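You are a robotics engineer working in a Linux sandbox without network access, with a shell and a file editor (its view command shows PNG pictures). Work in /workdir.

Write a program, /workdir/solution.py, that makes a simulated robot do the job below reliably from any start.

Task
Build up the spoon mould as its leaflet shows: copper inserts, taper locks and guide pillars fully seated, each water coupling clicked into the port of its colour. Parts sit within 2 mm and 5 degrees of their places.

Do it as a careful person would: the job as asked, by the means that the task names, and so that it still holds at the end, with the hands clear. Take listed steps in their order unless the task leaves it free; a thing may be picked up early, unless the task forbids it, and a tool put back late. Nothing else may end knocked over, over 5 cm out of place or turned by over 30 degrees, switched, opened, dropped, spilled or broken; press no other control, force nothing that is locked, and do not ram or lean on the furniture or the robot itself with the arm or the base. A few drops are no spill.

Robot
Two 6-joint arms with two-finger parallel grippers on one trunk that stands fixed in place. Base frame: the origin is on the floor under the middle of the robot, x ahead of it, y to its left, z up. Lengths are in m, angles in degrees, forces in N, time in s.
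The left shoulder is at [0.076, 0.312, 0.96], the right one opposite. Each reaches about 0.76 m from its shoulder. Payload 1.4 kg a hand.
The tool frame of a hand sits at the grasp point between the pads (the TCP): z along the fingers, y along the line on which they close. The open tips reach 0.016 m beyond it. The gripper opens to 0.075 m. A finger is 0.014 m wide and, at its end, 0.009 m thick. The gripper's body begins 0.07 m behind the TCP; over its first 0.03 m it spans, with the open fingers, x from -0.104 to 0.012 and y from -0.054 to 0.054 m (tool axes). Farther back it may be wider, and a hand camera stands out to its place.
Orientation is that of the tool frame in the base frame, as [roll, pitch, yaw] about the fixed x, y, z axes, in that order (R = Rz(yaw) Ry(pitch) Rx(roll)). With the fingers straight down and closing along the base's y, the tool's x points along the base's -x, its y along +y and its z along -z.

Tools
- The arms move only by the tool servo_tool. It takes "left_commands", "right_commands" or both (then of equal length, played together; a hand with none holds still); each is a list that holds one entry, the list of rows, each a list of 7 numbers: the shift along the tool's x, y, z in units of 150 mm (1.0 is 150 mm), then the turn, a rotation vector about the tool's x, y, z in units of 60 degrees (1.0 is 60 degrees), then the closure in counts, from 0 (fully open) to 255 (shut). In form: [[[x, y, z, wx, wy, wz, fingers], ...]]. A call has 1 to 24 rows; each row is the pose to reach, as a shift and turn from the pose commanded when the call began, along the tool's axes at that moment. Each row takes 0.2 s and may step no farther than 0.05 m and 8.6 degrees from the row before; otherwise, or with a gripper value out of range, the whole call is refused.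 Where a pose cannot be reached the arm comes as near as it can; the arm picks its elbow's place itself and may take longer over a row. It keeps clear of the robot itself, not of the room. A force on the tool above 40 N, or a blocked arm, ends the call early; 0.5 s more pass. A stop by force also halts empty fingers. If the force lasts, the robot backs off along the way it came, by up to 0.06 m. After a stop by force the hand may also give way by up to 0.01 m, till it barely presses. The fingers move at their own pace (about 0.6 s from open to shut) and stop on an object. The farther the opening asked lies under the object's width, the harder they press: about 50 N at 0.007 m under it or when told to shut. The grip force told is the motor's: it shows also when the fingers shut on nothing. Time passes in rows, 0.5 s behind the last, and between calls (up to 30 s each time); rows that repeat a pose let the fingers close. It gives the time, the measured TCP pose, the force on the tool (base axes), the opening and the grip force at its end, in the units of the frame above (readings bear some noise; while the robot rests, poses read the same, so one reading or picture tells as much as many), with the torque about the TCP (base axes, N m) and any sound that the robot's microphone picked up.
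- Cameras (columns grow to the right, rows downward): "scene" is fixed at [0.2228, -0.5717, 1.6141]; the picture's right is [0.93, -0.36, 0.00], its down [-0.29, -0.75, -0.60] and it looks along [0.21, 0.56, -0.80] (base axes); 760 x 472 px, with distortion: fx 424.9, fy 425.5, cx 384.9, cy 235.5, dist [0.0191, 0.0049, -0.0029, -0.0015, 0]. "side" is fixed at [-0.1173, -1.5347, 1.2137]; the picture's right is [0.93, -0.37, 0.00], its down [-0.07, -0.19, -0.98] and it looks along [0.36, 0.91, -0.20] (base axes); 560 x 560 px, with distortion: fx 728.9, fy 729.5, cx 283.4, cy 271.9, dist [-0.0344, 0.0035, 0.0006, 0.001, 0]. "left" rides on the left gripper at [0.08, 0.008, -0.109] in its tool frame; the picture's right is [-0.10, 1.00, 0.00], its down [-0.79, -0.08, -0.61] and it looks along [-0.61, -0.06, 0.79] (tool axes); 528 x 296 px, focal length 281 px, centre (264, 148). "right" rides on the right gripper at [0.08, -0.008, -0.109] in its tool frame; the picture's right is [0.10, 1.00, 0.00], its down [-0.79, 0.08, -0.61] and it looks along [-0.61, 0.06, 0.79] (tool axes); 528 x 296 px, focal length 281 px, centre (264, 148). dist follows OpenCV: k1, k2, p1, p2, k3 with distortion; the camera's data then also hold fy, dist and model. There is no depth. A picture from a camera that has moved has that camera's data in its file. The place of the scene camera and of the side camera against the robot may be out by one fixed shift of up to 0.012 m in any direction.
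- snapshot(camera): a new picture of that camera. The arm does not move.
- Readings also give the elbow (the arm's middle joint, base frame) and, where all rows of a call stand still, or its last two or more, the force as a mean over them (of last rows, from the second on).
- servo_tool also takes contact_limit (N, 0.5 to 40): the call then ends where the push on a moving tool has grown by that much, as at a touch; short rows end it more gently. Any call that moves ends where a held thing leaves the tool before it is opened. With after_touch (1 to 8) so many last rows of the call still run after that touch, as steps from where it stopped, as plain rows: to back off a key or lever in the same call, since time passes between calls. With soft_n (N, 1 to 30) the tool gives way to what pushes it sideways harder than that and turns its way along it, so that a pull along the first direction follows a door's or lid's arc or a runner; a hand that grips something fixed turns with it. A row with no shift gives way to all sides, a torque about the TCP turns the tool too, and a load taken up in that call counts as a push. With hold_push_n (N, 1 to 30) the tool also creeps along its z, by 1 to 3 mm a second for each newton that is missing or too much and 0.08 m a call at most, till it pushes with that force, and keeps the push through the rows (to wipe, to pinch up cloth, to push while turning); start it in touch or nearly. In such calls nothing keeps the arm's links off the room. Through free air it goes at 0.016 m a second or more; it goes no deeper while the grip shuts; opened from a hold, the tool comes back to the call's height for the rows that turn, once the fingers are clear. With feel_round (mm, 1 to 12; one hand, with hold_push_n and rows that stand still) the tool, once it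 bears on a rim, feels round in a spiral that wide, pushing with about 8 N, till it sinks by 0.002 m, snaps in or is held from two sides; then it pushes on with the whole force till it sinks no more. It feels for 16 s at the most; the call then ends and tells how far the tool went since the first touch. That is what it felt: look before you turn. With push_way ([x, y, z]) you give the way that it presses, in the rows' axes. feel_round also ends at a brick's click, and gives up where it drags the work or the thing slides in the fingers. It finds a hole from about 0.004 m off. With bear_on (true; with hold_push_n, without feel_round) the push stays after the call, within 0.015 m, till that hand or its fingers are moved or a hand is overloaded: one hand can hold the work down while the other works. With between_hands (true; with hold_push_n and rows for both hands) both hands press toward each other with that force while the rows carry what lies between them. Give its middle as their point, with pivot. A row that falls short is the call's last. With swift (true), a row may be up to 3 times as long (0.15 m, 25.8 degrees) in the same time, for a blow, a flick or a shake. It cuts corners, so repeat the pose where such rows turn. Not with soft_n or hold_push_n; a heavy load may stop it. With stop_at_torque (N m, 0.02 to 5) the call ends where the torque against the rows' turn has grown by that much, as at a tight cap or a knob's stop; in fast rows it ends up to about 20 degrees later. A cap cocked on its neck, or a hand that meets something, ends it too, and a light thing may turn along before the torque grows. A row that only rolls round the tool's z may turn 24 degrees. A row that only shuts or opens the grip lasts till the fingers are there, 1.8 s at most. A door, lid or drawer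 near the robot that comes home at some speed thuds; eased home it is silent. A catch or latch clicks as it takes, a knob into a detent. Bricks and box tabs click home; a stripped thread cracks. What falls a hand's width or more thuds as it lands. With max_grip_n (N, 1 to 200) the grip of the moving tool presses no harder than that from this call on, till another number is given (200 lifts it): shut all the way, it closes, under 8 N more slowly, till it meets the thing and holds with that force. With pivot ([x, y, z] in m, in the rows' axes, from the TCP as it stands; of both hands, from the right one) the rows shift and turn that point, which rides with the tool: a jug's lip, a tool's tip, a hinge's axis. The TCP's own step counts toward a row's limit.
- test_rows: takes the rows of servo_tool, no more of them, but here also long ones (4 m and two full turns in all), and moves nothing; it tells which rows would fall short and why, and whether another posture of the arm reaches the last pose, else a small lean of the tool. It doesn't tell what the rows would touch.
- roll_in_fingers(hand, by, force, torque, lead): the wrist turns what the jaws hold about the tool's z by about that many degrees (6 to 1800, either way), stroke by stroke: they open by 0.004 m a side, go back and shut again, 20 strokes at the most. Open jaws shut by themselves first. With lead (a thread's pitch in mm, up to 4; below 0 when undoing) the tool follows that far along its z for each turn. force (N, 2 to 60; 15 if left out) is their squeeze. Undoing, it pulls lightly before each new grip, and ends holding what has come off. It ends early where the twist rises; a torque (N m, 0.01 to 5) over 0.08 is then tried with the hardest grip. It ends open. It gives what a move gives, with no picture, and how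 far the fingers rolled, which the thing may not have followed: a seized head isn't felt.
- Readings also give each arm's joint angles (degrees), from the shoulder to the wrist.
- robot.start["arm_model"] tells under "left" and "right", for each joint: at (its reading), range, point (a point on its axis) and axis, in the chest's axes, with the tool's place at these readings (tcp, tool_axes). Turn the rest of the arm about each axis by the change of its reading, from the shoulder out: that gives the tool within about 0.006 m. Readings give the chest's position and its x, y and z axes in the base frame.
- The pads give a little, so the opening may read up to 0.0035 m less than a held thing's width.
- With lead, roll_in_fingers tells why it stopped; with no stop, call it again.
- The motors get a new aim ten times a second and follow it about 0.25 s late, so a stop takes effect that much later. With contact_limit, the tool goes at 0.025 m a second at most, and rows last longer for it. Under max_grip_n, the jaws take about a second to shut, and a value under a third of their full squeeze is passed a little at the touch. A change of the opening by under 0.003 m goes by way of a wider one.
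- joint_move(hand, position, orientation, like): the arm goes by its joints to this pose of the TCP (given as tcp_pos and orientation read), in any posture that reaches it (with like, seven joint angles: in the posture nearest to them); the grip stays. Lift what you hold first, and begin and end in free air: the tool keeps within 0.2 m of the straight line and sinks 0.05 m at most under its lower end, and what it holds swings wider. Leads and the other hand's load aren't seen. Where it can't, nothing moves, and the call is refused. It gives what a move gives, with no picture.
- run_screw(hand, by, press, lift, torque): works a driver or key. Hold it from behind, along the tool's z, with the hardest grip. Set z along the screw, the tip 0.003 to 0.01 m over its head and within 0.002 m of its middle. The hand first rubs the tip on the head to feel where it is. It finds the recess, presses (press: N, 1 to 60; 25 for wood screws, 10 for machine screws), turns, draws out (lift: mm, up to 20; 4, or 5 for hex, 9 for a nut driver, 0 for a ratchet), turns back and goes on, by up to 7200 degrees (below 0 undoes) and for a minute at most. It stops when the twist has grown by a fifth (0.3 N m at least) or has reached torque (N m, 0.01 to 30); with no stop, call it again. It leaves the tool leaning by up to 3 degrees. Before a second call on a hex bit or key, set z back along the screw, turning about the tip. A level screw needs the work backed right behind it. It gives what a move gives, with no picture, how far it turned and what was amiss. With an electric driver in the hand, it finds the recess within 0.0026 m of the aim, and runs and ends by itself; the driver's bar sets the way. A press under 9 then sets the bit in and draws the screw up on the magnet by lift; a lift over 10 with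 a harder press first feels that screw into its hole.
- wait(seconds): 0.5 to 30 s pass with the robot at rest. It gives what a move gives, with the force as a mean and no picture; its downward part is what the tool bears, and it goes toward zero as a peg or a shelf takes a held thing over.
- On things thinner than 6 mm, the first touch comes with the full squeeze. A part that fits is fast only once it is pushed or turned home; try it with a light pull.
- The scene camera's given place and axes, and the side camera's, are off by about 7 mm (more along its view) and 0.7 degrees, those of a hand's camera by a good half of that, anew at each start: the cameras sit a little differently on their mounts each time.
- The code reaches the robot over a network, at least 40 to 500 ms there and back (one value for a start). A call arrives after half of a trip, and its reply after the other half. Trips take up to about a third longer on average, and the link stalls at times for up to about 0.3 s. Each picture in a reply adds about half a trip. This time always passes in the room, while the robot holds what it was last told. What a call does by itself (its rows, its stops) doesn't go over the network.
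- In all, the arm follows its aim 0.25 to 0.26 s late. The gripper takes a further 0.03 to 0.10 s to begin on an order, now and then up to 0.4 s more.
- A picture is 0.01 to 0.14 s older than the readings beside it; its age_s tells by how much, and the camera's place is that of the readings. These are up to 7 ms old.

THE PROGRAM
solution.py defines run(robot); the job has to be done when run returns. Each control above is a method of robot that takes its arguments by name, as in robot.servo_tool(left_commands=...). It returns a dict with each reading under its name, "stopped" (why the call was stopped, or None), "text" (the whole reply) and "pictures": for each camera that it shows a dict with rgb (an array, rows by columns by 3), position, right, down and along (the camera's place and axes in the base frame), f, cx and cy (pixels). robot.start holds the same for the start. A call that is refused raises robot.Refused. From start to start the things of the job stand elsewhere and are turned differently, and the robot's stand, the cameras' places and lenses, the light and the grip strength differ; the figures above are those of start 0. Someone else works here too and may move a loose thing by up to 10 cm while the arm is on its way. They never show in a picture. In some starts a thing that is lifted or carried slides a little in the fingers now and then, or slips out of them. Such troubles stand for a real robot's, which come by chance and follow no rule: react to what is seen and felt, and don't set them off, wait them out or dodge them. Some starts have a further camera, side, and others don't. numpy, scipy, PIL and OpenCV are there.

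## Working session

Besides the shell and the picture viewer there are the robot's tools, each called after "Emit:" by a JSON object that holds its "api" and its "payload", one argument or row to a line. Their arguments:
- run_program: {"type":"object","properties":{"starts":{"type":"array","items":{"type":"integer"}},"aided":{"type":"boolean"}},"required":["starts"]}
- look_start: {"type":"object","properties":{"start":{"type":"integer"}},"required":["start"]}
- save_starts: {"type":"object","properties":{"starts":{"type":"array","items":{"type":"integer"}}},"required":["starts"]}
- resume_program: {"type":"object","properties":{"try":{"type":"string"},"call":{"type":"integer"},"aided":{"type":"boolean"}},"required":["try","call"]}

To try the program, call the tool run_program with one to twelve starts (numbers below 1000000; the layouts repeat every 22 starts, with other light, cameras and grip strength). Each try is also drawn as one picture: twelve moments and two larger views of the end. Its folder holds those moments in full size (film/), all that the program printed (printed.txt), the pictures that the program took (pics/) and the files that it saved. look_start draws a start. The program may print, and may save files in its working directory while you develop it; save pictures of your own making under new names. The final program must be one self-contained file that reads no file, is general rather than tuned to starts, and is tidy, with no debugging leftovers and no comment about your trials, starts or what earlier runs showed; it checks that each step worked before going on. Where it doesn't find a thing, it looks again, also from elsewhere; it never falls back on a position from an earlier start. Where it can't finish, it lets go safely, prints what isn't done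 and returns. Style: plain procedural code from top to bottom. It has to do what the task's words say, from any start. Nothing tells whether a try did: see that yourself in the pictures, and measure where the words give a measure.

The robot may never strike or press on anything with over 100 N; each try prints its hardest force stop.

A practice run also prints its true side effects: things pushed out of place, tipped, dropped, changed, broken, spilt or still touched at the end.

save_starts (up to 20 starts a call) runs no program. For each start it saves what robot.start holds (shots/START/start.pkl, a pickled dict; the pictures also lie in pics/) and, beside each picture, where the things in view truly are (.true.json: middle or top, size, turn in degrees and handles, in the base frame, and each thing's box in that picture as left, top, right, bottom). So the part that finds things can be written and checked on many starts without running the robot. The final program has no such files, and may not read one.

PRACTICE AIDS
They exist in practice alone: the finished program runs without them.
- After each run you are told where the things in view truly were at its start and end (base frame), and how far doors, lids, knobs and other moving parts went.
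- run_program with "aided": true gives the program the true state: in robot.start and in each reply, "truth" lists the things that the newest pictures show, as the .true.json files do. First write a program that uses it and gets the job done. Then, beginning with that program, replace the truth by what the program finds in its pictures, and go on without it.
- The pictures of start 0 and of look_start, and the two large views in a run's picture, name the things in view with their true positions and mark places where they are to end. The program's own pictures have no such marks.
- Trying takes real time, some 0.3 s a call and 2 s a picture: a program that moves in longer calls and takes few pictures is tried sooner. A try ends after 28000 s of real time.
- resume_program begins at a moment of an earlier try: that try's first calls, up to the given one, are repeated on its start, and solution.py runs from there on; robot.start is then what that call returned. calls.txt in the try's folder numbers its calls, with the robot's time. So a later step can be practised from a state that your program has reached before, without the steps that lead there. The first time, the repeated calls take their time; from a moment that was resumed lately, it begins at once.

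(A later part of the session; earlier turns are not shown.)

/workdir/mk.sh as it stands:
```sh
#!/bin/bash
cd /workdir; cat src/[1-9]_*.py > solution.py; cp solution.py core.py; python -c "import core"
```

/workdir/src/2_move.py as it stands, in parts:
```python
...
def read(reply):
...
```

```bash
cd /workdir; cat src/3_see.py src/4_mould.py
```

```text
# ---------------------------------------------------------------- pictures and edge fitting

# Corners of one finger in the tool's frame with the grip shut (mm), and the edges that show against the room.
FINGER = np.array([[7, 0, 16], [7, 2.6, 16], [-7, 0, 16], [7, 7.3, -10.6], [7, 22.5, -47], [-42, 1.4, -27.3],
                   [7, 24, -72], [7, 2, -72], [-78, 2, -72]], float)
FINGER_EDGES = [(1, 3, 10, -1), (3, 4, 12, -1), (0, 2, 4, 1), (2, 5, 14, 1), (0, 1, 1, -1)]


def make_view(picture):
    rgb = picture['rgb']
    focal = np.array([picture['f'], picture.get('fy', picture['f'])])
    centre = np.array([picture['cx'], picture['cy']]) - 0.5
    if picture.get('dist') is not None:
        K = np.array([[focal[0], 0, centre[0]], [0, focal[1], centre[1]], [0, 0, 1]])
        rgb = cv2.undistort(rgb, K, np.array(picture['dist'], float))
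    axes = Rotation.from_matrix(np.array([picture['right'], picture['down'], picture['along']]).T).as_matrix()
    free = np.zeros(rgb.shape[:2], np.uint8)
    free[3:-3, 3:-3] = 1
    image = cv2.GaussianBlur(np.sqrt(rgb.astype(np.float32) * 255), (0, 0), 0.6)
    return Record(rgb=rgb, image=image, ridges=edge_field(image, 0.8, 1.3), tolerance=edge_tolerance(image), free=free,
                  focal=focal, centre=centre, pose=frame(axes, picture['position']))


def edge_tolerance(image):
    """How many pixels an edge may be off its place: more in a blurred picture."""
    crisp, soft = (np.percentile(np.hypot(*np.gradient(x)), 99.7) for x in (image[..., 1], cv2.GaussianBlur(image[..., 1], (0, 0), 1.9)))
    return np.clip(2.35 * soft / (crisp + 1e-6), 1.0, 1.5)


def edge_field(image, before, after):
    """Edge direction (as a doubled angle) weighted by a saturating edge strength."""
    smooth = cv2.GaussianBlur(image, (0, 0), before)
    gx, gy = cv2.Sobel(smooth, -1, 1, 0) / 8, cv2.Sobel(smooth, -1, 0, 1) / 8
    a, b = (gx * gx - gy * gy).sum(2), 2 * (gx * gy).sum(2)
    return cv2.GaussianBlur(np.dstack([a, b]) / (np.hypot(a, b) + 25)[..., None], (0, 0), after)


def project(view, points):
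    local = apply(inverse(view.pose), points)
    return local[..., :2] / np.maximum(local[..., 2:], 0.005) * view.focal + view.centre


def sample(image, pixels):
    """Values of an image at pixel places of any shape; zero outside."""
    flat = pixels.reshape(-1, 2).astype(np.float32)
    padded = np.pad(flat, ((0, 1024 - len(flat) % 1024), (0, 0))).reshape(-1, 1024, 2)
    values = cv2.remap(image, padded, None, cv2.INTER_LINEAR)
    return values.reshape(-1, *image.shape[2:])[:len(flat)].reshape(*pixels.shape[:-1], *image.shape[2:])


def cover(view, points, margin=4):
    """Take the picture of a convex body out of what a view may use."""
    hull = cv2.convexHull(np.clip(project(view, points), -4000, 4000).round().astype(np.int32))
    cv2.fillConvexPoly(view.free, hull, 0)
    cv2.polylines(view.free, [hull], True, 0, 2 * margin)


def corners(low, high):
    return np.array([[x, y, z] for x in (low[0], high[0]) for y in (low[1], high[1]) for z in (low[2], high[2])], float)


def cover_fingers(view, margin):
    half = view.width / MM / 2
    bar = corners((-10, half - 36, -100), (9, half + 24, -64)) * [1, view.arm.side, 1]
    finger = FINGER + [0, half, 0]
    for body in (finger[[0, 1, 2, 3, 5]], finger[[0, 3, 4, 5, 6, 7, 8]]):
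        for mirror in (1, -1):
            cover(view, apply(view.pose @ inverse(view.arm.mount), body * [1, mirror, 1] * MM), margin)
    for body in (bar, corners((-30, -50, -95), (8, 50, -73))):
        cover(view, apply(view.pose @ inverse(view.arm.mount), body * MM), margin)


def hand_view(arm, margin=4):
    view = make_view(S.robot.snapshot(camera=arm.name)['pictures'][arm.name])
    view.arm, view.q, view.width, view.pose = arm, arm.q, arm.width, tool_pose(arm) @ arm.mount
    if margin:
        cover_fingers(view, margin)
    keep(view) #DEV
    return view


def line(a, b, count, sign=0):
    """Edge points as rows of place (mm), direction and sign: 1 if it is brighter on the right of the way."""
    a, b = np.array(a, float), np.array(b, float)
    along = 0.06 + 0.88 * (np.arange(count) + 0.5) / count
    return np.c_[a + (b - a) * along[:, None], np.tile((b - a) / length(b - a), (count, 1)), np.full(count, sign)]


def loop(points, z, spacing, sign=0):
    pairs = zip(points, np.roll(points, -1, 0))
    return np.vstack([line([*a, z], [*b, z], max(2, round(math.dist(a, b) / spacing)), sign) for a, b in pairs])


def oblong(low, high, z, spacing, sign=0):
    return loop(np.array([low[:2], (high[0], low[1]), high[:2], (low[0], high[1])]), z, spacing, sign)


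def ring(centre, radius, count, sign=0):
    a = np.arange(count) * 2 * math.pi / count
    spokes = np.c_[np.cos(a), np.sin(a), 0 * a]
    return np.c_[centre + radius * spokes, np.cross(UP, spokes), np.full(count, sign)]


def hidden_by(boxes, points, eye):
    """Which points lie behind any of these boxes, seen from the eye."""
    way = eye - points + 1e-9
    hidden = np.zeros(points.shape[:-1], bool)
    for low, high in boxes:
        a, b = (np.array(low) - points) / way, (np.array(high) - points) / way
        hidden |= np.maximum(np.minimum(a, b).max(-1), 0) < np.minimum(np.maximum(a, b).min(-1), 1)
    return hidden


def edge_pixels(view, outline, pose):
    """A thing's edge points in space and in the picture, with their normals there and their signs."""
    edges = outline(apply(inverse(pose), view.pose[:3, 3]) / MM)
    points = apply(pose, edges[:, :3] * MM)
    pixels = project(view, points)
    way = project(view, points + 1e-4 * edges[:, 3:6] @ pose[:3, :3].T) - pixels
    way /= length(way)[:, None] + 1e-12
    return points, pixels, np.c_[-way[:, 1], way[:, 0]], edges[:, 6]


def match_edges(view, pixels, normals, signs, reach):
    """Distance along each normal to the likeliest edge within reach, and how far to trust it."""
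    steps = np.arange(-reach - 1, reach + 1.01, 0.5)
    rays = pixels[:, None] + normals[:, None] * steps[:, None]
    across = (normals[:, ::-1] * [1, -1])[:, None]
    profile = sum(sample(view.image, rays + across * k) for k in (-1, 0, 1)) / 3
    change = profile[:, 2:] - profile[:, :-2]
    size, steps = length(change), steps[2:-2]
    peak = (size[:, 1:-1] >= size[:, 2:]) & (size[:, 1:-1] > size[:, :-2])
    peak &= (change.sum(2)[:, 1:-1] * signs[:, None] >= 0) & (sample(view.free, rays[:, 2:-2]) > 0)
    merit = peak * np.sqrt(size[:, 1:-1]) * np.exp(-0.5 * (steps / reach) ** 2)
    best, each = merit.argmax(1), np.arange(len(pixels))
    before, top, after = size[each, best], size[each, best + 1], size[each, best + 2]
    distance = steps[best] + 0.25 * np.clip((before - after) / np.minimum(before - 2 * top + after, -1e-6), -1, 1)
    return distance, (merit.max(1) > 0) * np.clip((top - 2) / 6, 0, 1)


def fit(views, outline, pose, axes, spread, reaches=(5, 4, 3, 2, 2)):
    """Move a thing till its edges lie on those in the views.

    It turns about and shifts along `axes`; spread says how far it is expected to (3 angles, 3 lengths).
    """
    prior = np.diag(1 / np.r_[np.radians(spread[:3]), spread[3:]] ** 2)
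    start, total = inverse(axes) @ pose, np.zeros(6)
    for reach in reaches:
        rates, gaps, hits, worth = [], [], [], []
        for view in views:
            points, pixels, normals, signs = edge_pixels(view, outline, pose)
            gap, weight = match_edges(view, pixels, normals, signs, reach)
            local = apply(inverse(view.pose), points)
            depth = np.maximum(local[:, 2:], 0.005)
            slope = normals * view.focal / depth
            slope = np.c_[slope, -(slope * local[:, :2] / depth).sum(1)] @ view.pose[:3, :3].T @ axes[:3, :3]
            shown = sample(view.free, pixels) > 0
            rates.append(np.c_[np.cross(apply(inverse(axes), points) - total[3:], slope), slope][shown])
            gaps.append(gap[shown])
            hits.append((weight * (np.abs(gap) < view.tolerance))[shown])
            worth.append(weight[shown] / (1 + shown.sum() / 40))
        (rates, gaps, hits, worth), step = map(np.concatenate, (rates, gaps, hits, worth)), np.zeros(6)
        for _ in range(6):
            weight = worth / (1 + ((gaps - rates @ step) / (reach / 2.5)) ** 2) ** 2 / 0.6 ** 2
            information = rates.T @ (rates * weight[:, None])
            step = np.linalg.solve(information + prior, rates.T @ (weight * gaps) - prior @ total)
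        total = total + step
        pose = axes @ twist(total) @ start
    return Record(pose=pose, share=hits.sum() / max(len(hits), 1), count=len(gaps), information=information, moved=total)


def edge_scores(view, outline, pose, moves):
    """For each of many rigid moves of a thing: the summed edge support, and the number of points in view."""
    points, _, normals, _ = edge_pixels(view, outline, pose)
    pixels = project(view, apply_each(moves, points))
    doubled = np.c_[normals[:, 0] ** 2 - normals[:, 1] ** 2, 2 * normals[:, 0] * normals[:, 1]]
    shown = sample(view.free, pixels)
    return ((sample(view.ridges, pixels) * doubled).sum(2) * shown).sum(1), shown.sum(1)


def move_grid(axes, *ranges):
    """Rigid moves on a grid of three turns (degrees) about and three shifts along these axes."""
    grid = np.stack(np.meshgrid(*ranges, indexing='ij'), -1).reshape(-1, 6)
    moves = np.tile(np.eye(4), (len(grid), 1, 1))
    moves[:, :3, :3] = Rotation.from_rotvec(grid[:, :3], degrees=True).as_matrix()
    moves[:, :3, 3] = grid[:, 3:]
    return axes @ moves @ inverse(axes)


def span(limit, step):
    return np.arange(-round(limit / step), round(limit / step) + 1) * step


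def search(views, outline, pose, moves, axes, spread, tries=4):
    """Fit from the best supported of the moves; return the fit that explains most edges."""
    score = sum(edge_scores(view, outline, pose, moves)[0] for view in views)
    probe = np.vstack([edge_pixels(views[0], outline, pose)[0][::9], axes[:3, 3] + 0.1 * axes[:3, 2]])
    pixels = project(views[0], apply_each(moves, probe))
    fits = []
    for _ in range(tries):
        best = score.argmax()
        fits.append(fit(views, outline, moves[best] @ pose, moves[best] @ axes, spread, (6, 4, 3, 2, 2)))
        score[np.median(length(pixels - pixels[best]), axis=1) < 4] = -1e9
    return max(fits, key=lambda found: found.share * found.count)


# ---------------------------------------------------------------- the mould and the calibration

# Solid blocks of the mould and the two racks beside it: low and high corner, mm.
PLATE = ((-90, -122, -40), (90, 122, 0))
RUNNER = ((-48.2, -12.9, 0), (48.2, 12.9, 10.9))
MANIFOLD = ((-44.4, 127.6, -40), (44.4, 168, -5.9))
BED = ((-90, -146, -40), (90, 171, -26.2))
RACKS = [((-100, -248.6, -40), (100, -200, -13.6)), ((-3.2, 214.1, -40), (93.4, 255, -20))]
# The next work place: its rig, its leaflet and its hoses.
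NEIGHBOURS = [((15, -800, -40), (130, -338, 35)), ((150, -800, -40), (360, -410, 230)), ((-195, -800, -40), (-40, -415, -24))]
TABLE_LOW, TABLE_HIGH = np.array([-235, -420]), np.array([300, 315])
COUPLINGS = ('red', 'blue')
SEAT_DEPTH = {'insert': 0.013, 'lock': 0.012, 'red': 0.014, 'blue': 0.014, 'pillar': 0.026, 'thick': 0.026}


def new_places():
    """Where the parts go, in the order of the leaflet; mouth is the middle of the opening (mm)."""
    rows = [('insert', (x, y, 0)) for x in (31, -31) for y in (47, -47)]
    rows += [('lock', (72, 0, 0)), ('lock', (-72, 0, 0)), ('red', (24, 147.8, -5.9)), ('blue', (-24, 147.8, -5.9))]
    rows += [('pillar', (66, 102, 0)), ('pillar', (66, -102, 0)), ('pillar', (-66, 102, 0)), ('thick', (-66, -102, 0))]
    return [Record(kind=kind, mouth=np.array(mouth, float), part=None, misses=0) for kind, mouth in rows]


def mouth_pose(place):
    """A part's pose just as it enters its place."""
    return frame(rot_z(math.copysign(90, place.mouth[1])), place.mouth * MM)


def seat_pose(place):
    return shifted(mouth_pose(place), -UP * SEAT_DEPTH[place.kind])


def rim(edges, chamfer, eye):
    """The dark edge of a chamfered opening: the chamfer's foot where its face shows, else its top."""
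    inward = np.cross(UP, edges[:, 3:6])
    shows = ((eye - edges[:, :3]) * (inward + UP)).sum(1) > 0
    edges[:, :3] -= chamfer * np.where(shows[:, None], UP, inward)
    return edges


def mould_outline(eye):
    """The edges of the mould, its racks and the parts that are home, as far as they show from the eye."""
    edges = [oblong(*PLATE, 0, 9), oblong(*RUNNER, RUNNER[1][2], 8), oblong(*MANIFOLD, MANIFOLD[1][2], 8, -1),
             oblong(*BED, BED[1][2], 12)] + [oblong(low, high, high[2], 12, -1) for low, high in RACKS]
    blocks = [RUNNER, MANIFOLD, (PLATE[0], (90, 122, -3))] + RACKS
    for place in S.places:
        x, y, _ = place.mouth
        if place.kind == 'insert':
            sides = oblong((x - 19.2, y - 31.2), (x + 19.2, y + 31.2), 0, 6.5, 1)
            sides = sides[(sides[:, :2] - [x, y]) @ [-1, 1] * np.sign(y) < 40]
            edges.append(sides if place.part else rim(sides, 1.5, eye))
        elif place.kind in COUPLINGS:
            edges.append(ring(place.mouth, 15.1, 18, 1))
        elif not place.part:
            edges.append(rim(ring(place.mouth, 7.9 if place.kind == 'pillar' else 9.9, 16, 1), 1.3, eye))
        if place.part:
            R, foot = seat_pose(place)[:3, :3], seat_pose(place)[:3, 3] / MM
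            own = place.part.shape.outline((eye - foot) @ R)[::2]
            own = own[own[:, 2] > SEAT_DEPTH[place.kind] / MM - 0.1]
            edges.append(np.c_[own[:, :3] @ R.T + foot, own[:, 3:6] @ R.T, own[:, 6]])
            core = [1, 1, 1] if place.kind == 'insert' else [0.7, 0.7, 1]
            blocks += [np.sort(np.multiply(box, core) @ R.T, 0) + foot for box in place.part.shape.boxes]
    edges = np.vstack(edges)
    return edges[~hidden_by([(np.add(low, 0.3), np.add(high, -0.3)) for low, high in blocks], edges[:, :3], eye)]


def find_mould(view):
    """The mould's pose in the base frame from a fixed camera's picture, or None."""
    cell, half = 0.003, 54
    x, y = np.meshgrid(np.arange(0.1, 1.0, cell), np.arange(-0.6, 0.6, cell))
    above = sample(view.image, project(view, np.dstack([x, y, np.full_like(x, PLATE_HEIGHT)])))
    field = edge_field(above, 0.3, 0.6)
    edges = mould_outline(np.array([0, 0, 1000.0]))
    edges = edges[np.abs(edges[:, 2]) < 3]
    found = []
    for yaw in range(-90, 90, 3):
        cells = np.round(edges[:, :3] @ rot_z(yaw).T * MM / cell).astype(int) + half
        way = edges[:, 3:6] @ rot_z(yaw).T
        pattern = np.zeros((2 * half + 1, 2 * half + 1, 2), np.float32)
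        pattern[cells[:, 1], cells[:, 0]] = np.c_[way[:, 1] ** 2 - way[:, 0] ** 2, -2 * way[:, 0] * way[:, 1]]
        _, score, _, (i, j) = cv2.minMaxLoc(cv2.matchTemplate(field, pattern, cv2.TM_CCORR))
        for flip in (0, 180):
            pose = frame(rot_z(yaw + flip), [x[0, i + half], y[j + half, 0], PLATE_HEIGHT])
            found.append((score / len(edges) + 0.3 * np.clip(port_contrast(view, pose), -0.3, 0.3), pose))
    pose = max(found, key=lambda pair: pair[0])[1]
    best = fit([view], mould_outline, pose, pose, [0.7, 0.7, 3, 0.01, 0.01, 0.005], (3, 2, 2, 1.5))
    S.log.append(('mould', best.share, port_contrast(view, best.pose))) #DEV
    return best.pose if best.share > 0.45 and port_contrast(view, best.pose) > 0.1 else None


def port_contrast(view, pose):
    """How much redder the red port's ring is than the blue one's."""
    colours = [sample(view.image, project(view, apply(pose, ring(place.mouth, 11, 16)[:, :3] * MM))).mean(0)
               for place in S.places if place.kind in COUPLINGS]
    red, blue = [(c[0] - c[2]) / (c.mean() + 1) for c in colours]
    return red - blue


def finger_outline(eye):
    return np.vstack([line((FINGER[a] + [0, 37.5, 0]) * [1, m, 1], (FINGER[b] + [0, 37.5, 0]) * [1, m, 1], count, sign * m)
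                      for m in (1, -1) for a, b, count, sign in FINGER_EDGES])


def measure_mount(arm, views):
    """Where the camera sits on the hand, from pictures of the open fingers. False if they are not found."""
    bare = [Record(**{**vars(view), 'pose': arm.mount, 'free': np.ones_like(view.free)}) for view in views]
    axes = frame(arm.mount[:3, :3])
    moves = move_grid(axes, 0, 0, 0, span(0.010, MM), span(0.010, MM), span(0.018, 3 * MM))
    found = search(bare, finger_outline, np.eye(4), moves, axes, [0.3, 0.3, 0.3, 0.005, 0.005, 0.008], 2)
    S.log.append(('mount', arm.name, found.share)) #DEV
    if found.share > 0.6:
        arm.mount = inverse(found.pose) @ arm.mount
    return found.share > 0.6


def sight_mould(view, doubts):
    """Correct a hand view's pose by the mould in it, searching ever wider (degrees). Returns the fit, or None."""
    for doubt in doubts:
        moves = move_grid(view.pose, span(doubt, 0.5), span(doubt, 0.5), span(0.7 * doubt, 2), 0, 0, 0)
        spread = np.repeat([1, 0.005], 3) * (0.6 if doubt < 4 else 3)
        found = search([view], mould_outline, np.eye(4), moves, view.pose, spread, min(8, len(moves)))
        found = fit([view], mould_outline, found.pose, view.pose, spread) if doubt else found
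        S.log.append(('sight', view.arm.name, doubt, found.share, found.count, untwist(inverse(view.pose) @ found.pose @ view.pose))) #DEV
        if found.share > 0.7 and found.count > (35 if doubt < 4 else 100):
            view.pose = inverse(found.pose) @ view.pose
            return found
    return None


def calibrate(arm):
    """Fit where an arm stands, its joint offsets and the set of its hand to its sightings of the mould."""
    usual = np.r_[0, math.radians(-0.93), np.zeros(13), -0.0018, 0, -0.0021]
    spread = np.r_[np.radians([0.5, 0.6, 1.5]), 0.012, 0.012, 0.003, [1.8] * 6, np.radians([0.2] * 3), [0.001] * 3]
    shoulder = frame(p=[0.06, 0.3 * arm.side, 0.96])

    def misfit(scaled):
        x = usual + scaled * spread
        arm.base = twist(np.r_[0, 0, x[2:6]]) @ S.base @ shoulder @ frame(turn([x[0], x[1], 0])) @ inverse(shoulder)
        arm.offset, arm.wrist = x[6:12], twist(x[12:])
        errors = []
        for sight in arm.sights:
            gap = inverse(sight.pose) @ unfixed_pose(arm, sight.q) @ arm.mount
            error = sight.weight @ np.r_[cv2.Rodrigues(gap[:3, :3])[0].ravel(), gap[:3, 3]]
            errors.append(error / (1 + (error @ error) / 30) ** 0.25)
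        return np.concatenate(errors + [scaled])

    arm.calibration = least_squares(misfit, arm.calibration, method='lm', max_nfev=200, xtol=1e-4, ftol=1e-4).x
    misfit(arm.calibration)
```

```bash
cd /workdir; cat src/7_find.py
```

```text
# ---------------------------------------------------------------- finding things on the table

UNSEEN, OTHER, GREEN, STEEL, COPPER, DARK, RED, BLUE = range(8)
SURE = 0.62
# For each kind: its colour, and points inside it (mm) that show in that colour from all sides.
COLOURS = {'insert': (COPPER, [(x, y, 13) for x in (-21, 0, 19) for y in (-10, 10)]),
           'lock': (DARK, [(0, 0, 7), (0, 0, 17), (0, 0, 26)]),
           'red': (RED, [(0, 0, 20), (0, 0, 24)]), 'blue': (BLUE, [(0, 0, 20), (0, 0, 24)]),
           'pillar': (STEEL, [(0, 0, 28), (0, 0, 66), (0, 0, 72)]), 'thick': (STEEL, [(0, 0, 28), (0, 0, 66), (0, 0, 72)])}
LYING_LEANS = {'lock': (90,), 'red': (62, 90, 118), 'blue': (62, 90, 118), 'pillar': (94,), 'thick': (94,)}


def tints(view):
    """Redness, blueness and brightness of each pixel, as logarithms."""
    c = np.log(cv2.GaussianBlur(view.rgb.astype(np.float32), (0, 0), 0.7) + 6)
    return np.dstack([c[..., 0] - c[..., 1], c[..., 2] - c[..., 1], c[..., 1]])


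def table_grid(step, height=0.0):
    x, y = np.meshgrid(*(np.arange(a * MM, b * MM, step) for a, b in zip(TABLE_LOW, TABLE_HIGH)), indexing='ij')
    return np.c_[x.ravel(), y.ravel(), np.full(x.size, TABLE + height)]


def in_sight(view, points, things):
    seen = (sample(view.free, project(view, points)) > 0) & (apply(inverse(view.pose), points)[:, 2] > 0.04)
    if seen.any():
        seen[seen] = ~hidden(things, points[seen], view.pose[:3, 3])
    return seen


def table_colour(views):
    """The table's tints in these views of one camera."""
    points, things = table_grid(0.01), scenery()
    points = points[points[:, 0] < 0.1]
    return np.median(np.vstack([sample(tints(view), project(view, points[in_sight(view, points, things)])) for view in views]), 0)


def label(view):
    """Sort a view's pixels by their colour against the table's."""
    red, blue, light = np.moveaxis(tints(view) - view.arm.table, 2, 0)
    view.labels = np.select([red > 0.75, (red < -0.2) & (blue - red > 0.55), (light < -1.05) & (np.abs(red) < 0.4) & (blue < 0.45),
                             (red > 0.24) & (blue < 0.04), (np.abs(red) > 0.3) | (np.abs(blue) > 0.3), red + blue > 0.09],
                            [RED, BLUE, DARK, COPPER, OTHER, STEEL], GREEN).astype(np.uint8)


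def colours_at(views, points, things):
    """The colour that each view shows at each point."""
    found = np.zeros((len(views), len(points)), int)
    for row, view in zip(found, views):
        seen = in_sight(view, points, things)
        columns, rows = project(view, points[seen]).round().astype(int).T
        row[seen] = view.labels[rows, columns]
    return found


def find_leaflet(views):
    """The leaflet's pose, from where the green of the table ends at its edges."""
    rims = [((0, y, 0), (0, 0, 5)) for y in range(-200, 201, 25)]
    rims += [((0, 210 * way, z), (0, -5 * way, 0)) for way in (1, -1) for z in range(8, 70, 12)]
    places, inward = np.array(rims).transpose(1, 0, 2) * MM
    things = [block(np.eye(4), *box) for box in [PLATE] + RACKS + NEIGHBOURS]
    middle = np.array([0.0, 0.15, 0.0])
    for limits, steps in (((9, 0.056, 0.16), (3, 0.008, 0.01)), ((2, 0.006, 0.015), (1, 0.002, 0.003))):
        grid = middle + np.stack(np.meshgrid(*map(span, limits, steps)), -1).reshape(-1, 3)
        poses = np.array([frame(rot_z(yaw) @ rot_y(LEAFLET_LEAN), (x, y, TABLE)) for yaw, x, y in grid])
        inner, outer = (colours_at(views, apply_each(poses, places + way * inward).reshape(-1, 3), things) for way in (1, -1))
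        score = ((inner == STEEL) & (outer == GREEN)).reshape(len(views), len(grid), -1).sum((0, 2))
        middle = grid[score.argmax()]
    S.log.append(('leaflet', middle, score.max())) #DEV
    return poses[score.argmax()]


def heart(kind):
    """The point of a part that shows its colour most surely."""
    return {'insert': 13, 'lock': 17, 'red': 22, 'blue': 22}.get(kind, 70) * MM * UP


def rests(kind, fallen):
    """The poses in which a part can rest with its heart above the origin."""
    if kind == 'insert':
        turns = [np.eye(3), rot_x(90), rot_x(-90), rot_x(180), rot_y(90), rot_y(-90)] if fallen else [np.eye(3)]
    else:
        turns = [rot_y(tilt) for tilt in LYING_LEANS[kind]] if fallen else [np.eye(3)]
    poses = []
    for R in turns:
        middle, low = R @ heart(kind), (SHAPES[kind].points @ R.T)[:, 2].min()
        yaws = range(0, 360 if fallen else 180, 15) if fallen or kind == 'insert' else [0]
        poses += [frame(rot_z(yaw)) @ frame(R, -np.r_[middle[:2], low]) for yaw in yaws]
    return poses


def open_outline(shape, pose, things):
    """A part's outline without the edges that other things hide when it is near this pose."""
    def outline(eye):
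        edges = shape.outline(eye)
        return edges[~hidden(things, apply(pose, edges[:, :3] * MM), apply(pose, eye * MM))]
    return outline


def colour_share(views, kind, poses, things):
    """For each pose of a part, how well the views agree with its colour."""
    colour, probes = COLOURS[kind]
    points = apply_each(poses, np.array(probes) * MM)
    found = colours_at(views, points.reshape(-1, 3), things).reshape(len(views), len(poses), -1)
    return ((found == colour).sum((0, 2)) / ((found != UNSEEN).sum((0, 2)) + 0.5 * len(probes)))


def nearest_views(views, point, things, count):
    seeing = [view for view in views if in_sight(view, point[None], things)[0]]
    return sorted(seeing, key=lambda view: length(view.pose[:3, 3] - point))[:count]


def floor_under(points):
    """Height of what a part would rest on at these places."""
    heights = np.full(len(points), TABLE)
    pockets = [(place.mouth - (19, 31, 0), place.mouth + (19, 31, 11 if place.part else -13)) for place in S.places[:4]]
    for low, high in [BED, PLATE, MANIFOLD, RUNNER] + RACKS + pockets:
        heights[((points[:, :2] > np.array(low[:2]) * MM) & (points[:, :2] < np.array(high[:2]) * MM)).all(1)] = high[2] * MM
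    return heights


def open_cells(step):
    """Places where a loose part may be."""
    cells = table_grid(step)
    sheet = apply(inverse(S.leaflet), cells)
    cells[:, 2] = floor_under(cells)
    return cells[(sheet[:, 0] < 0) | (np.abs(sheet[:, 1]) > 0.212)]


def mark_known(view, things):
    """Mark in a view how far off the known things are, where the bare table should show, and where no known edge runs."""
    (height, width), eye = view.free.shape, view.pose[:3, 3]
    pixels = np.mgrid[:height:2, :width:2][::-1].reshape(2, -1).T + 0.5
    rays = view.pose[:3, :3] @ np.c_[(pixels - view.centre) / view.focal, np.ones(len(pixels))].T
    depths = table = (TABLE - eye[2]) / np.minimum(rays[2], -0.01)
    for thing in things:
        ways, start = thing.inward[:3, :3] @ rays + 1e-9, apply(thing.inward, eye)[:, None]
        a, b = (-thing.half[:, None] - start) / ways, (thing.half[:, None] - start) / ways
        enters, leaves = np.minimum(a, b).max(0), np.maximum(a, b).min(0)
        depths = np.where((0 < enters) & (enters < leaves), np.minimum(depths, enters), depths)
    spots = (eye + (rays * table).T)[:, :2] / MM
    bare = (depths == table) & (spots > TABLE_LOW).all(1) & (spots < TABLE_HIGH).all(1)
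    depths, bare = (x.reshape(-1, (width + 1) // 2).astype(np.float32) for x in (depths, bare))
    edges = np.abs(cv2.Laplacian(1 / depths, -1, borderType=cv2.BORDER_REPLICATE)) * depths > 0.003
    maps = (depths, cv2.erode(bare, np.ones((5, 5))), edges.astype(np.uint8))
    depths, bare, edges = (cv2.resize(x, (width, height), interpolation=cv2.INTER_NEAREST) for x in maps)
    _, pixels, normals, _ = edge_pixels(view, mould_outline, np.eye(4))
    strokes = pixels[:, None] + normals[:, None, ::-1] * [[4, -4], [-4, 4]]
    cv2.polylines(edges, np.clip(strokes, -4000, 4000).round().astype(np.int32), False, 1, 3)
    view.depths, view.bare, view.plain = depths * view.free, bare > 0, edges == 0


def expect(views):
    things = scenery()
    for view in views:
        mark_known(view, things)


def glance(view, points):
    """Rows and columns of points in a marked view, and which of them show."""
    local = apply(inverse(view.pose), points)
    pixels = local[..., :2] / np.maximum(local[..., 2:], 0.005) * view.focal + view.centre
    columns, rows = np.moveaxis(np.clip(pixels + 0.5, 0, np.subtract(view.free.shape[::-1], 1)).astype(int), -1, 0)
    return (rows, columns), (0.04 < local[..., 2]) & (local[..., 2] < view.depths[rows, columns] + 0.002)


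def colour_votes(views, colour, points):
    """For each point, in how many views it has this colour and in how many it shows."""
    votes = np.zeros((2, *points.shape[:-1]))
    for view in views:
        where, shows = glance(view, points)
        votes += shows & (view.labels[where] == colour), shows
    return votes


def sketch_votes(view, kind, poses):
    """For each pose of a part, how well the new edges and colours in a view bear it out, and by how many points."""
    shape, colour, poses = SHAPES[kind], COLOURS[kind][0], poses.copy()
    if kind != 'insert':
        poses[:, :3, 1] = np.cross(poses[:, :3, 2], view.pose[:3, 3] - poses[:, :3, 3])
        poses[:, :3, 1] /= length(poses[:, :3, 1])[:, None]
    points, ahead = (apply_each(poses, (shape.sketch[:, :3] + step * shape.sketch[:, 3:6]) * MM) for step in (0, 1))
    (where, shows), (x, y) = glance(view, points), np.moveaxis(project(view, ahead) - project(view, points), -1, 0)
    ridges = view.ridges[where]
    support = (ridges[..., 0] * (y * y - x * x) - 2 * ridges[..., 1] * x * y) / (x * x + y * y + 1e-9) * view.plain[where]
    where, _ = glance(view, apply_each(poses, shape.sketch[:, :3] * MM * [0.5, 0.5, 0.9] + UP * 0.05 * shape.height))
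    support += 0.3 * ((view.labels[where] == colour) & (view.bare[where] | (colour != STEEL)))
    return np.array([(support * shows).sum(1), shows.sum(1)]) * np.minimum(1, 0.25 / length(poses[:, :3, 3] - view.pose[:3, 3])) ** 2


def ball_heights(field, radius):
    """Over each cell of a distance field, the height at which the middle of a ball comes to rest."""
    heights = (FIELD_LOW[2] + FIELD_STEP * np.arange(FIELD_SIZE[2])).astype(np.float32)
    return np.maximum(np.where(field < radius, heights + np.minimum(radius - field, FIELD_STEP), -1).max(2), TABLE + radius)


def propped_poses(shape, cells, field):
    """For each heading and cell, the pose in which a turned part lies lowest with its middle over the cell."""
    balls = [(z * MM - shape.height / 2, r) for a, b, r in shape.bodies for z in np.linspace(a + 2, b - 2, 1 + (b - a) // 9)]
    floors = {r: ball_heights(field, r * MM) for _, r in balls}
    for yaw in np.arange(0, 360, 7.5):
        turns = np.array([rot_z(yaw) @ rot_y(tilt) for tilt in range(30, 151, 4)])
        axes = turns[:, :, 2]
        heights = np.max([sample(floors[r], ((cells[:, None] + axes * z - FIELD_LOW) / FIELD_STEP)[..., 1::-1]) - axes[:, 2] * z
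                          for z, r in balls], 0)
        poses = np.tile(np.eye(4), (len(cells), 1, 1))
        poses[:, :3, :3] = turns[heights.argmin(1)]
        poses[:, :3, 3] = np.c_[cells[:, :2], heights.min(1)] - poses[:, :3, 2] * shape.height / 2
        yield poses


def guesses(views, kind, fallen, cells):
    """Likely poses of a part of this kind over these cells, the best first."""
    shape, postures, (colour, probes) = SHAPES[kind], rests(kind, fallen), COLOURS[kind]
    rises = np.arange(0.01, 0.04, 0.008) if fallen else [apply(postures[0], heart(kind))[2]]
    agree, show = colour_votes(views, colour, cells[:, None] + np.outer(rises, UP))
    cells = cells[(agree / (show + 0.5)).max(1) > 0.4]
    resting = (shifted(np.tile(posture, (len(cells), 1, 1)), cells) for posture in postures)
    propped = propped_poses(shape, cells, distance_field(bodies(), S.field)) if fallen and kind != 'insert' else []
    best = []
    for poses in chain(resting, propped) if len(cells) else []:
        agree, show = colour_votes(views, colour, apply_each(poses, np.array(probes) * MM)).sum(2)
        poses = poses[agree / (show + 0.5 * len(probes)) > 0.35]
        support, count = votes = np.zeros((2, len(poses)))
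        for view in views:
            near = glance(view, apply_each(poses, np.array(probes) * MM))[1].any(1) & (length(poses[:, :3, 3] - view.pose[:3, 3]) < 0.5)
            votes[:, near] += sketch_votes(view, kind, poses[near])
        score = support / (count + 15)
        order = np.argsort(-score)
        _, firsts = np.unique(np.floor(poses[order, :2, 3] / 0.02), return_index=True, axis=0)
        best += [(score[i], poses[i].copy()) for i in order[firsts] if score[i] > 0.03]
    return np.array([pose for _, pose in sorted(best, key=lambda pair: -pair[0])]).reshape(-1, 4, 4)


def grounding(found, things):
    """1 for a part that rests on something, less the more it floats or is sunk; it may be sunk in an open place."""
    gap = clearance(apply(found.pose, found.shape.points), things)
    in_place = any(not place.part and length((found.spot - place.mouth * MM)[:2]) < 0.03 for place in S.places)
    return 1 - np.clip(((gap if in_place else abs(gap)) - 0.002) / 0.015, 0, 0.4)


def fit_part(views, kind, pose, things, loose=False):
    """Fit a resting part to the views; loose if it may lean on something."""
    middle = apply(pose, heart(kind))
    near = nearest_views(views, middle, things, 8)
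    if not near:
        return Record(kind=kind, shape=SHAPES[kind], pose=pose, support=0.0, merit=0.0, colour=0.0, views=0, spot=middle)
    tip, rise = (8, 0.003) if loose else (0.1, 0.0005)
    found = fit(near, open_outline(SHAPES[kind], pose, things), pose, frame(p=middle), [tip, tip, 8, 0.004, 0.004, rise], (4, 3, 2, 2))
    found.kind, found.shape, found.views = kind, SHAPES[kind], len(near)
    found.spot = apply(found.pose, UP * found.shape.height / 2)
    found.colour = colour_share(views, kind, found.pose[None], things)[0]
    found.support = found.share * found.count / (found.count + 20) * grounding(found, things)
    found.merit = found.support * min(1, found.colour / 0.5)
    return found


def best_of(finds):
    return max(finds, key=lambda found: found.merit)


def fit_leaning(views, found, things):
    """A better fit of a part, if there is one among the ways in which it may be propped up."""
    axes, near = frame(p=found.spot), nearest_views(views, found.spot, things, 5)
    if not near:
        return found
    moves = move_grid(axes, span(24, 12), span(24, 12), span(12, 12), span(0.006, 0.003), span(0.006, 0.003), np.arange(-0.009, 0.016, 0.003))
    pose = search(near, open_outline(found.shape, found.pose, things), found.pose, moves, axes, [8, 8, 8, 0.004, 0.004, 0.004], 5).pose
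    other = fit_part(views, found.kind, pose, things, True)
    return other if other.merit > found.merit + 0.04 else found


def best_variant(views, kinds, pose, things, loose):
    """The best reading of the same edges: either way round, and as any of these kinds."""
    centre = frame(p=UP * SHAPES[kinds[0]].height / 2)
    turns = [rot_z(180), rot_x(180), rot_y(180)] if kinds[0] == 'insert' else [rot_x(180)]
    poses = [pose] + [pose @ centre @ frame(R) @ inverse(centre) for R in turns]
    fits = [fit_part(views, kind, other, things, loose) for kind in kinds for other in poses if loose or lean(other) < 20]
    for found in fits if kinds[0] == 'insert' else []:
        found.merit = found.support * min(1, max(one.colour for one in fits) / 0.5)
    for found in fits: found.fits = sorted(round(one.merit, 2) for one in fits)[::-1] #DEV
    return best_of(fits)


def find_parts(views, kinds, fallen, count, cells):
    """Up to so many parts of these like kinds that no known part accounts for, the surest first."""
    things, taken, found, kind = scenery(), bodies(), [], kinds[0]
    poses, shape, tries = guesses(views, kind, fallen, cells), SHAPES[kind], 0
    while len(poses) and tries < count + 8 and sum(one.merit > SURE for one in found) < count:
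        middles = poses[:, :2, 3] + poses[:, :2, 2] * shape.height / 2
        close, upmost = length(middles - middles[0]) < 0.012, np.abs(poses[:, 2, :3]).argmax(1)
        rivals = [[pose for pose in poses[close & (upmost == axis)][:3] if clearance(apply(pose, shape.points), taken, floor=-1) > -0.003]
                  for axis in range(3)]
        roughs = [best_of(fit_part(views, kind, pose, things, fallen) for pose in group) for group in rivals if group]
        poses, tries = poses[~close], tries + bool(roughs)
        if not roughs:
            continue
        if fallen and tries < 4 and best_of(roughs).merit < 0.75:
            roughs = [fit_leaning(views, rough, things) for rough in roughs]
        rough = best_of(roughs)
        best = best_variant(views, kinds, rough.pose, things, fallen) if rough.merit > 0.3 else rough
        if best.merit > 0.4:
            found, taken = found + [best], taken + part_blocks(best)
    return sorted(found, key=lambda one: -one.merit)
```

```bash
cd /workdir; cat src/5_parts.py src/6_room.py; cat chk.py
```

```text
# ---------------------------------------------------------------- the parts

def turned_outline(profile, sign):
    """Outline of a turned part with this profile of (height, radius), mm. The outside is to the right of the way."""
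    heights, radii = np.array(profile, float).T
    slopes = np.arctan2(np.diff(radii), np.diff(heights) + 1e-9)
    bulges = np.diff(np.r_[math.pi / 2, slopes, -math.pi / 2]) < -0.3
    rims = np.vstack([ring((0, 0, z), r, max(14, round(3 * r))) for z, r in zip(heights[bulges], radii[bulges])])
    depths = np.linspace(-1, 1, 49)[:, None] ** 3 * 40 + np.linspace(-1, 1, 49)[:, None] * 20

    def outline(eye):
        edges, out = [rims], [rims[:, :3] * [1, 1, 0]]
        for (z0, r0), (z1, r1) in zip(profile, profile[1:]):
            cosine = (r0 + (r1 - r0) / max(z1 - z0, 1e-6) * (eye[2] - z0)) / max(length(eye[:2]), 1e-6)
            if z1 - z0 > 2.9 and abs(cosine) < 1:
                for way in (1, -1):
                    spoke = rot_z(bearing(eye) + way * math.degrees(math.acos(cosine)))[:, 0]
                    edges.append(line(spoke * r0 + UP * z0, spoke * r1 + UP * z1, max(3, round((z1 - z0) / 2.5)), 0))
                    out.append(np.tile(spoke, (len(edges[-1]), 1)))
        edges, out = np.vstack(edges), np.vstack(out)
        sight = (edges[:, :3] - eye) / length(edges[:, :3] - eye)[:, None]
        rays = edges[:, None, :3] + sight[:, None] * depths
        inside = length(rays[..., :2]) < np.interp(rays[..., 2], heights + 1e-6 * np.arange(len(heights)), radii, 0, 0) - 0.3
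        edges[:, 3:6] *= np.sign((np.cross(sight, edges[:, 3:6]) * out).sum(1) + 1e-9)[:, None]
        edges[:, 6] = sign
        return edges[~inside.any(1)]

    return outline


def turned_shape(profile, bodies, weight, sign=0):
    """bodies are the plain cylinders that stand for it when keeping clear: bottom, top and radius."""
    points = np.vstack([ring((0, 0, z), r, 10)[:, :3] for a, b, r in bodies for z in np.linspace(a, b, 2 + int(b - a) // 10)])
    flanks = [line((0, way * r0, z0), (0, way * r1, z1), round((z1 - z0) / 6 + 0.3))
              for (z0, r0), (z1, r1) in zip(profile, profile[1:]) for way in (1, -1) if z1 - z0 > 2.9]
    ends = [line((0, -r / 2, z), (0, r / 2, z), 2) for z, r in (profile[0], profile[-1])]
    return Record(outline=turned_outline(profile, sign), points=points * MM, weight=weight, height=profile[-1][0] * MM,
                  sketch=np.vstack(flanks + ends), bodies=bodies, boxes=[((-r, -r, a), (r, r, b)) for a, b, r in bodies])


def pillar_shape(r, weight):
    profile = [(0, r - 1.5), (1.5, r), (26, r), (26, r + 3), (30, r + 3), (30, r), (68, r), (74.5, r - 1.3), (76, r - 2.8)]
    return turned_shape(profile, [(0, 26, r), (26, 30, r + 3), (30, 76, r)], weight)


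def coupling_shape():
    profile = [(0, 3.6), (1.5, 4.8), (14, 4.8), (14, 8.8), (15, 9.4), (31, 9.4), (32, 8.7), (32, 4.7), (37, 4.7), (38, 3.9),
               (41, 3.9), (42, 4.4), (45.2, 4.4), (46, 3.8)]
    return turned_shape(profile, [(0, 14, 5), (14, 32, 10), (32, 46, 4.5)], 0.4)


# An insert seen from above, with its bowl towards +x (mm).
INSERT = np.array([(-31, -19), (31, -19), (31, 8.5), (20.5, 19), (-31, 19)], float)
INSERT_HEIGHT = 24
BOWL = np.array([(-27, 4.2), (-11.5, 6.8), (-5, 11), (5, 12.7), (15, 11), (22, 6.5), (25, 0)])
BOWL_EDGES = loop(np.vstack([BOWL, BOWL[-2::-1] * [1, -1]]), INSERT_HEIGHT, 4)


def insert_outline(eye):
    ways = np.roll(INSERT, -1, 0) - INSERT
    facing = ((eye[:2] - INSERT) * ways[:, ::-1] * [1, -1]).sum(1) > 0
    edges = [BOWL_EDGES] if eye[2] > INSERT_HEIGHT + 0.3 * length(eye) else []
    for i, (a, b) in enumerate(zip(INSERT, np.roll(INSERT, -1, 0))):
        for z, seen in ((INSERT_HEIGHT, eye[2] > INSERT_HEIGHT), (0.8, eye[2] < 0)):
            if seen or facing[i]:
                edges.append(line([*a, z], [*b, z], round(math.dist(a, b) / 3.5)))
        if facing[i] != facing[i - 1]:
            edges.append(line([*a, 0], [*a, INSERT_HEIGHT], 8))
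    return np.vstack(edges)


def insert_shape():
    box = ((-31, -19, 0), (31, 19, INSERT_HEIGHT))
    points = np.vstack([loop(INSERT, z, 9)[:, :3] for z in (0, 12, 24)] + [np.c_[INSERT, np.full(5, z)] for z in (0, 24)])
    sketch = np.vstack([loop(INSERT, z, 14) for z in (0, INSERT_HEIGHT)] + [line([*a, 0], [*a, INSERT_HEIGHT], 2) for a in INSERT])
    return Record(outline=insert_outline, sketch=sketch, points=points * MM, weight=4.0, height=INSERT_HEIGHT * MM, boxes=[box])


SHAPES = {'insert': insert_shape(), 'red': coupling_shape(), 'blue': coupling_shape(),
          'lock': turned_shape([(0, 8.5), (1.3, 9.8), (12, 9.8), (12, 12.9), (22.5, 12.9), (22.5, 10), (33.5, 7.7), (34.5, 7)],
                               [(0, 12, 10), (12, 22, 13.5), (22, 35, 10.5)], 1.0, 1),
          'pillar': pillar_shape(8, 1.2), 'thick': pillar_shape(10, 1.8)}


# ---------------------------------------------------------------- keeping clear

# The robot's beam and the feet of its arms, with a berth (base frame, mm).
TRUNK = [((-100, -460, 600), (195, 460, 850)), ((-30, 220, 850), (150, 380, 1040)), ((-30, -380, 850), (150, -220, 1040))]
# The leaflet's face in a frame of its own, whose z runs up the sheet from the middle of its lower edge.
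LEAFLET, LEAFLET_LEAN = ((0, -210, 0), (60, 210, 297)), 27


def filled(low, high, spacing):
    """Points all over the faces of a box."""
    axes = [np.linspace(a, b, max(2, math.ceil((b - a) / spacing) + 1)) for a, b in zip(low, high)]
    points = np.stack(np.meshgrid(*axes), -1).reshape(-1, 3)
    return points[((points == low) | (points == high)).any(1)]


def finger_points():
    """Points on the wedge of one finger (mm)."""
    points = []
    for z in (16, 11, 6, 0, -6, -13, -21, -30, -42, -55, -70):
        far, thick = max(-7 - 1.1 * (16 - z), -100), np.interp(z, [-47, -11, 16], [23, 9.5, 8])
        points += [(x, y, z) for x in np.linspace(7, far, min(3 + (16 - z) // 9, 8)) for y in (0, thick)]
    points += [(7, np.interp(z, [-47, -11], [23, 9.5]) * share, z) for z in (-17, -26, -36, -48) for share in (0.2, 0.7)]
    return np.array(points)


FINGER_POINTS = finger_points()
# The gripper's body, its neck, the camera's stalk and the camera.
BODY_POINTS = np.vstack([filled((-104, -55, -100), (12, 55, -67), 18), filled((-76, -32, -205), (-12, 32, -119), 22),
                         filled((14, -10, -126), (80, 10, -114), 20),
                         filled((-20, -11, -17), (20, 11, -1), 14) @ rot_y(-38).T[[1, 0, 2]] + [80, 0, -109]])
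# The wrist's motor, which does not roll with the hand, measured from the axis of that roll.
ROLL_AXIS, MOTOR_POINTS = np.array([-44, 0, 0]), filled((-95, -32, -205), (-60, 32, -138), 28)


def fingers_at(width):
    finger = FINGER_POINTS * MM + [0, width / 2, 0]
    return np.vstack([finger, finger * [1, -1, 1]])


def hand_points(width):
    motors = [(MOTOR_POINTS @ rot_z(roll) + ROLL_AXIS) * MM for roll in (-90, 0, 90)]
    return np.vstack([fingers_at(width), BODY_POINTS * MM] + motors)


def block(pose, low, high, round_=False):
    """An obstacle: a box in a frame of its own (mm), or the upright cylinder inside that box."""
    middle = apply(pose, np.add(low, high) / 2 * MM)
    return Record(inward=inverse(frame(pose[:3, :3], middle)), middle=middle, half=np.subtract(high, low) / 2 * MM, round=round_)


def arm_blocks(arm):
    """An arm as obstacles, with the berth that the robot itself insists on."""
    M, (elbow, wrist, _) = tool_pose(arm), links(arm.side, arm.q)
    along = rot_z(bearing(wrist - elbow)) @ rot_y(-math.degrees(math.asin((wrist - elbow)[2] / FOREARM)))
    return [block(M, (-130, -100, -260), (40, 100, -45)), block(M, (-70, -70, -45), (30, 70, 40)),
            block(M, (40, -45, -150), (125, 45, -75)), block(arm.base @ frame(along, elbow), (-60, -65, -75), (310, 65, 65))]


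def part_blocks(part):
    return [block(part.pose, *box, part.kind != 'insert') for box in part.shape.boxes]


def fixtures():
    things = [block(np.eye(4), *box) for box in [PLATE, RUNNER, MANIFOLD, BED] + RACKS + NEIGHBOURS]
    return things + [block(S.base, *box) for box in TRUNK] + ([] if S.leaflet is None else [block(S.leaflet, *LEAFLET)])


def bodies(*without):
    return [body for part in S.parts if part.pose is not None and all(part is not one for one in without)
            for body in part_blocks(part)]


def scenery(without=None):
    return fixtures() + bodies(without)


def obstacles(arm, without=None):
    """All that an arm has to keep clear of."""
    return scenery(without) + arm_blocks(other_arm(arm))


def hidden(things, points, eye):
    """Which points lie behind any of these things, seen from the eye."""
    middle, behind = points.mean(0), np.zeros(len(points), bool)
    size, way = length(points - middle).max(), eye - middle
    for thing in things:
        nearest = middle + way * np.clip((thing.middle - middle) @ way / (way @ way), 0, 1)
        if length(thing.middle - nearest) < length(thing.half) + size:
            behind |= hidden_by([(MM - thing.half, thing.half - MM)], apply(thing.inward, points), apply(thing.inward, eye))
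    return behind


def distances(thing, points):
    out = np.abs(apply(thing.inward, points)) - thing.half
    if thing.round:
        out = np.stack([length(out[..., :2] + thing.half[:2]) - thing.half[0], out[..., 2]], -1)
    return length(np.maximum(out, 0)) + np.minimum(out.max(-1), 0)


def clearance(points, things, enough=0.03, floor=TABLE):
    """Smallest distance from the points to the table or a thing, up to what is enough."""
    least = min(enough, points[:, 2].min() - floor)
    low, high = points.min(0), points.max(0)
    for thing in things:
        if length(np.clip(thing.middle, low, high) - thing.middle) < length(thing.half) + least:
            least = min(least, distances(thing, points).min())
    return least


def carried_points(arm):
    points = hand_points(arm.width)
    return points if arm.held is None else np.vstack([points, apply(arm.held.in_hand, arm.held.shape.points)])


def upright_path(arm, q, rise):
    """Joint angles on the way up from these, drawing in where the elbow would else get too straight; or None."""
    M, path = tool_pose(arm, q), []
    inward = rot_z(bearing(shoulder_of(arm) - M[:3, 3]))[:, 0]
    for height in np.linspace(0, rise, 1 + math.ceil(rise / 0.025))[1:]:
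        choices = (reach_near(arm, shifted(M, UP * height + inward * draw)) for draw in np.arange(0, 0.07, 0.003))
        path.append(next((one for one in choices if one is not None and one[2] > min(EASY_ELBOW, q[2] + 100 * height)), None))
    return None if any(one is None for one in path) else path


def route(arm, goal):
    """Up, across and down to the goal's joint angles, no higher than the things on the way demand."""
    here, there, points, things = tool_pose(arm), tool_pose(arm, goal), carried_points(arm), obstacles(arm, arm.held)
    ends = [clearance(apply(M, points), things) for M in (here, there)]
    best, best_room = joint_line(arm.q, goal), -1.0
    floor = TABLE + 0.062 * (length((there - here)[:2, 3]) > 0.06)
    for height in np.arange(min(here[2, 3], there[2, 3]), 0.26, 0.02):
        up, down = (upright_path(arm, q, max(0.0, height - M[2, 3])) for q, M in ((arm.q, here), (goal, there)))
        if up is None or down is None:
            continue
        start, end = ([arm.q] + up)[-1], ([goal] + down)[-1]
        room = min(clearance(apply(tool_pose(arm, q), points), things, floor=floor) for q in [start] + joint_line(start, end, 2.5))
        if room > best_room:
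            best, best_room = up + joint_line(start, end) + ([goal] + down)[-2::-1], room
        if room > 0.022 or (room > 0.8 * min(ends) > 0.004 and np.abs(end - start).max() < 6):
            break
    return best


def travel(arm, M):
    """Take a hand to a pose, with the other arm out of the way unless it holds a part.

    Rows count from the robot's own aim, which may creep; the closing joint move pins it down again.
    """
    if other_arm(arm).held is None:
        park(other_arm(arm))
    arm.fix = frame(p=-UP * SAG * (arm.held.shape.weight if arm.held else 0))
    follow(arm, route(arm, reach(arm, M)))
    joint_move(arm, arm.aim)


def rest_joints(arm):
    return backward(arm.side, frame(hand_axes(0, 0), [0.25, 0.42 * arm.side, 1.0]))


def parked(arm):
    return np.abs(arm.q - rest_joints(arm)).max() < 6


def park(arm):
    if not parked(arm):
        follow(arm, route(arm, rest_joints(arm)))


def viewpoint(arm, target, distance, steepness, swing=0.0, heading=None, across=(0, 0, 0)):
    """A pose of the hand from which its camera sees the target clear of the fingers, or None.

    It looks down by about `steepness`, along `heading` or else turned by `swing` from straight out,
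    and squarely to the direction `across`.
    """
    heading = bearing(target - shoulder_of(arm)) + swing if heading is None else heading
    grid = np.meshgrid(heading + span(90, 15), np.arange(-40, 66, 5), span(90, 30), span(0.45, 0.45), (0.85, 1, 1.15, 1.3, 1.5, 1.8))
    headings, tilts, rolls, asides, scales = (x.ravel() for x in grid)
    hands = np.tile(np.eye(4), (len(tilts), 1, 1))
    hands[:, :3, :3] = Rotation.from_euler('ZYZ', np.c_[headings, 180 - tilts, rolls], degrees=True).as_matrix()
    rays = np.einsum('nij,nj->ni', (hands @ arm.mount)[:, :3, :3], np.c_[asides, -0.22 + 0 * asides, 1 + 0 * asides])
    rays /= length(rays)[:, None]
    eyes = target - rays * distance * scales[:, None]
    hands[:, :3, 3] = eyes - (hands @ arm.mount)[:, :3, 3]
    slopes, turns = np.degrees(np.arcsin(-rays[:, 2])), np.degrees(np.arctan2(*(rays @ rot_z(heading))[:, 1::-1].T))
    cost = np.abs(turns) * math.cos(math.radians(steepness)) / 14 + np.abs(slopes - steepness) / 10 + np.abs(scales - 1) / 0.2
    cost += np.abs(rolls) / 45 + np.abs(asides) / 0.35 + 25 * np.abs(rays @ across)
    cost += 5 * hidden_by([PLATE, MANIFOLD] + RACKS, eyes / MM, target / MM)
    q, spare = true_joints(arm, hands)
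    possible = np.flatnonzero((spare.min(1) > 5) & (q[:, 2] > EASY_ELBOW) & (slopes > 10))
    points, things = carried_points(arm), obstacles(arm, arm.held)
    for M in hands[possible[np.argsort(cost[possible])[:400]]]:
        if clearance(apply(M, points), things, 0.05) > S.caution:
            return M
    return None


import ast,builtins,sys
src=open(sys.argv[1] if len(sys.argv)>1 else 'solution.py').read();t=ast.parse(src)
top=set(dir(builtins))
for n in t.body:
    for x in ([n] if isinstance(n,ast.FunctionDef) else ast.walk(n)):
        if isinstance(x,ast.FunctionDef): top.add(x.name)
        elif isinstance(x,ast.Name) and isinstance(x.ctx,ast.Store): top.add(x.id)
        elif isinstance(x,ast.alias): top.add((x.asname or x.name).split('.')[0])
used=set()
for n in t.body:
    loc={x.id for x in ast.walk(n) if isinstance(x,ast.Name) and isinstance(x.ctx,ast.Store)}|{x.arg for x in ast.walk(n) if isinstance(x,ast.arg)}|{x.name for x in ast.walk(n) if isinstance(x,(ast.FunctionDef,ast.ExceptHandler))}|{x.name for x in ast.walk(n) if isinstance(x,ast.alias)}
    loads={x.id for x in ast.walk(n) if isinstance(x,ast.Name) and isinstance(x.ctx,ast.Load)}
    used|=loads
    for x in loads-loc-top: print('undefined',x,n.lineno)
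    if isinstance(n,ast.FunctionDef):
        for x in loc-loads-{n.name,'_'}: print('unused local',x,n.name)
        for x in (loc&top)-{n.name}-set(dir(builtins)):
            if any(isinstance(c,ast.Call) and isinstance(c.func,ast.Name) and c.func.id==x for c in ast.walk(n)): print('shadowed call',x,n.name)
print('unused',top-set(dir(builtins))-used)
```

```bash
cd /workdir; cat > final.sh <<'EOF'
#!/bin/bash
cd /workdir
python - <<'PY'
import glob,re
text=''.join(open(f).read() for f in sorted(glob.glob('src/[1-9]_*.py')) if 'zdev' not in f)
text='\n'.join(l for l in text.split('\n') if not l.rstrip().endswith('#DEV'))
text=re.sub(r'\n{4,}','\n\n\n',text).rstrip()+'\n'
open('final.py','w').write(text)
PY
python -c "import final" && python chk.py final.py && wc final.py
EOF
chmod +x final.sh; ./final.sh; grep -n "DEV\|S\.log\|note(\|\.note\|pickle\|S\.views\|S\.clock\|settles\|open(" final.py; python -m pyflakes final.py 2>&1 | head; awk 'length>140' final.py | wc -l; awk 'length>150' final.py | wc -l
```

```text
unused local eye finger_outline
unused local part carry_out
unused set()
  2387  16073 119014 final.py
python3.13: No module named pyflakes
9
1
```

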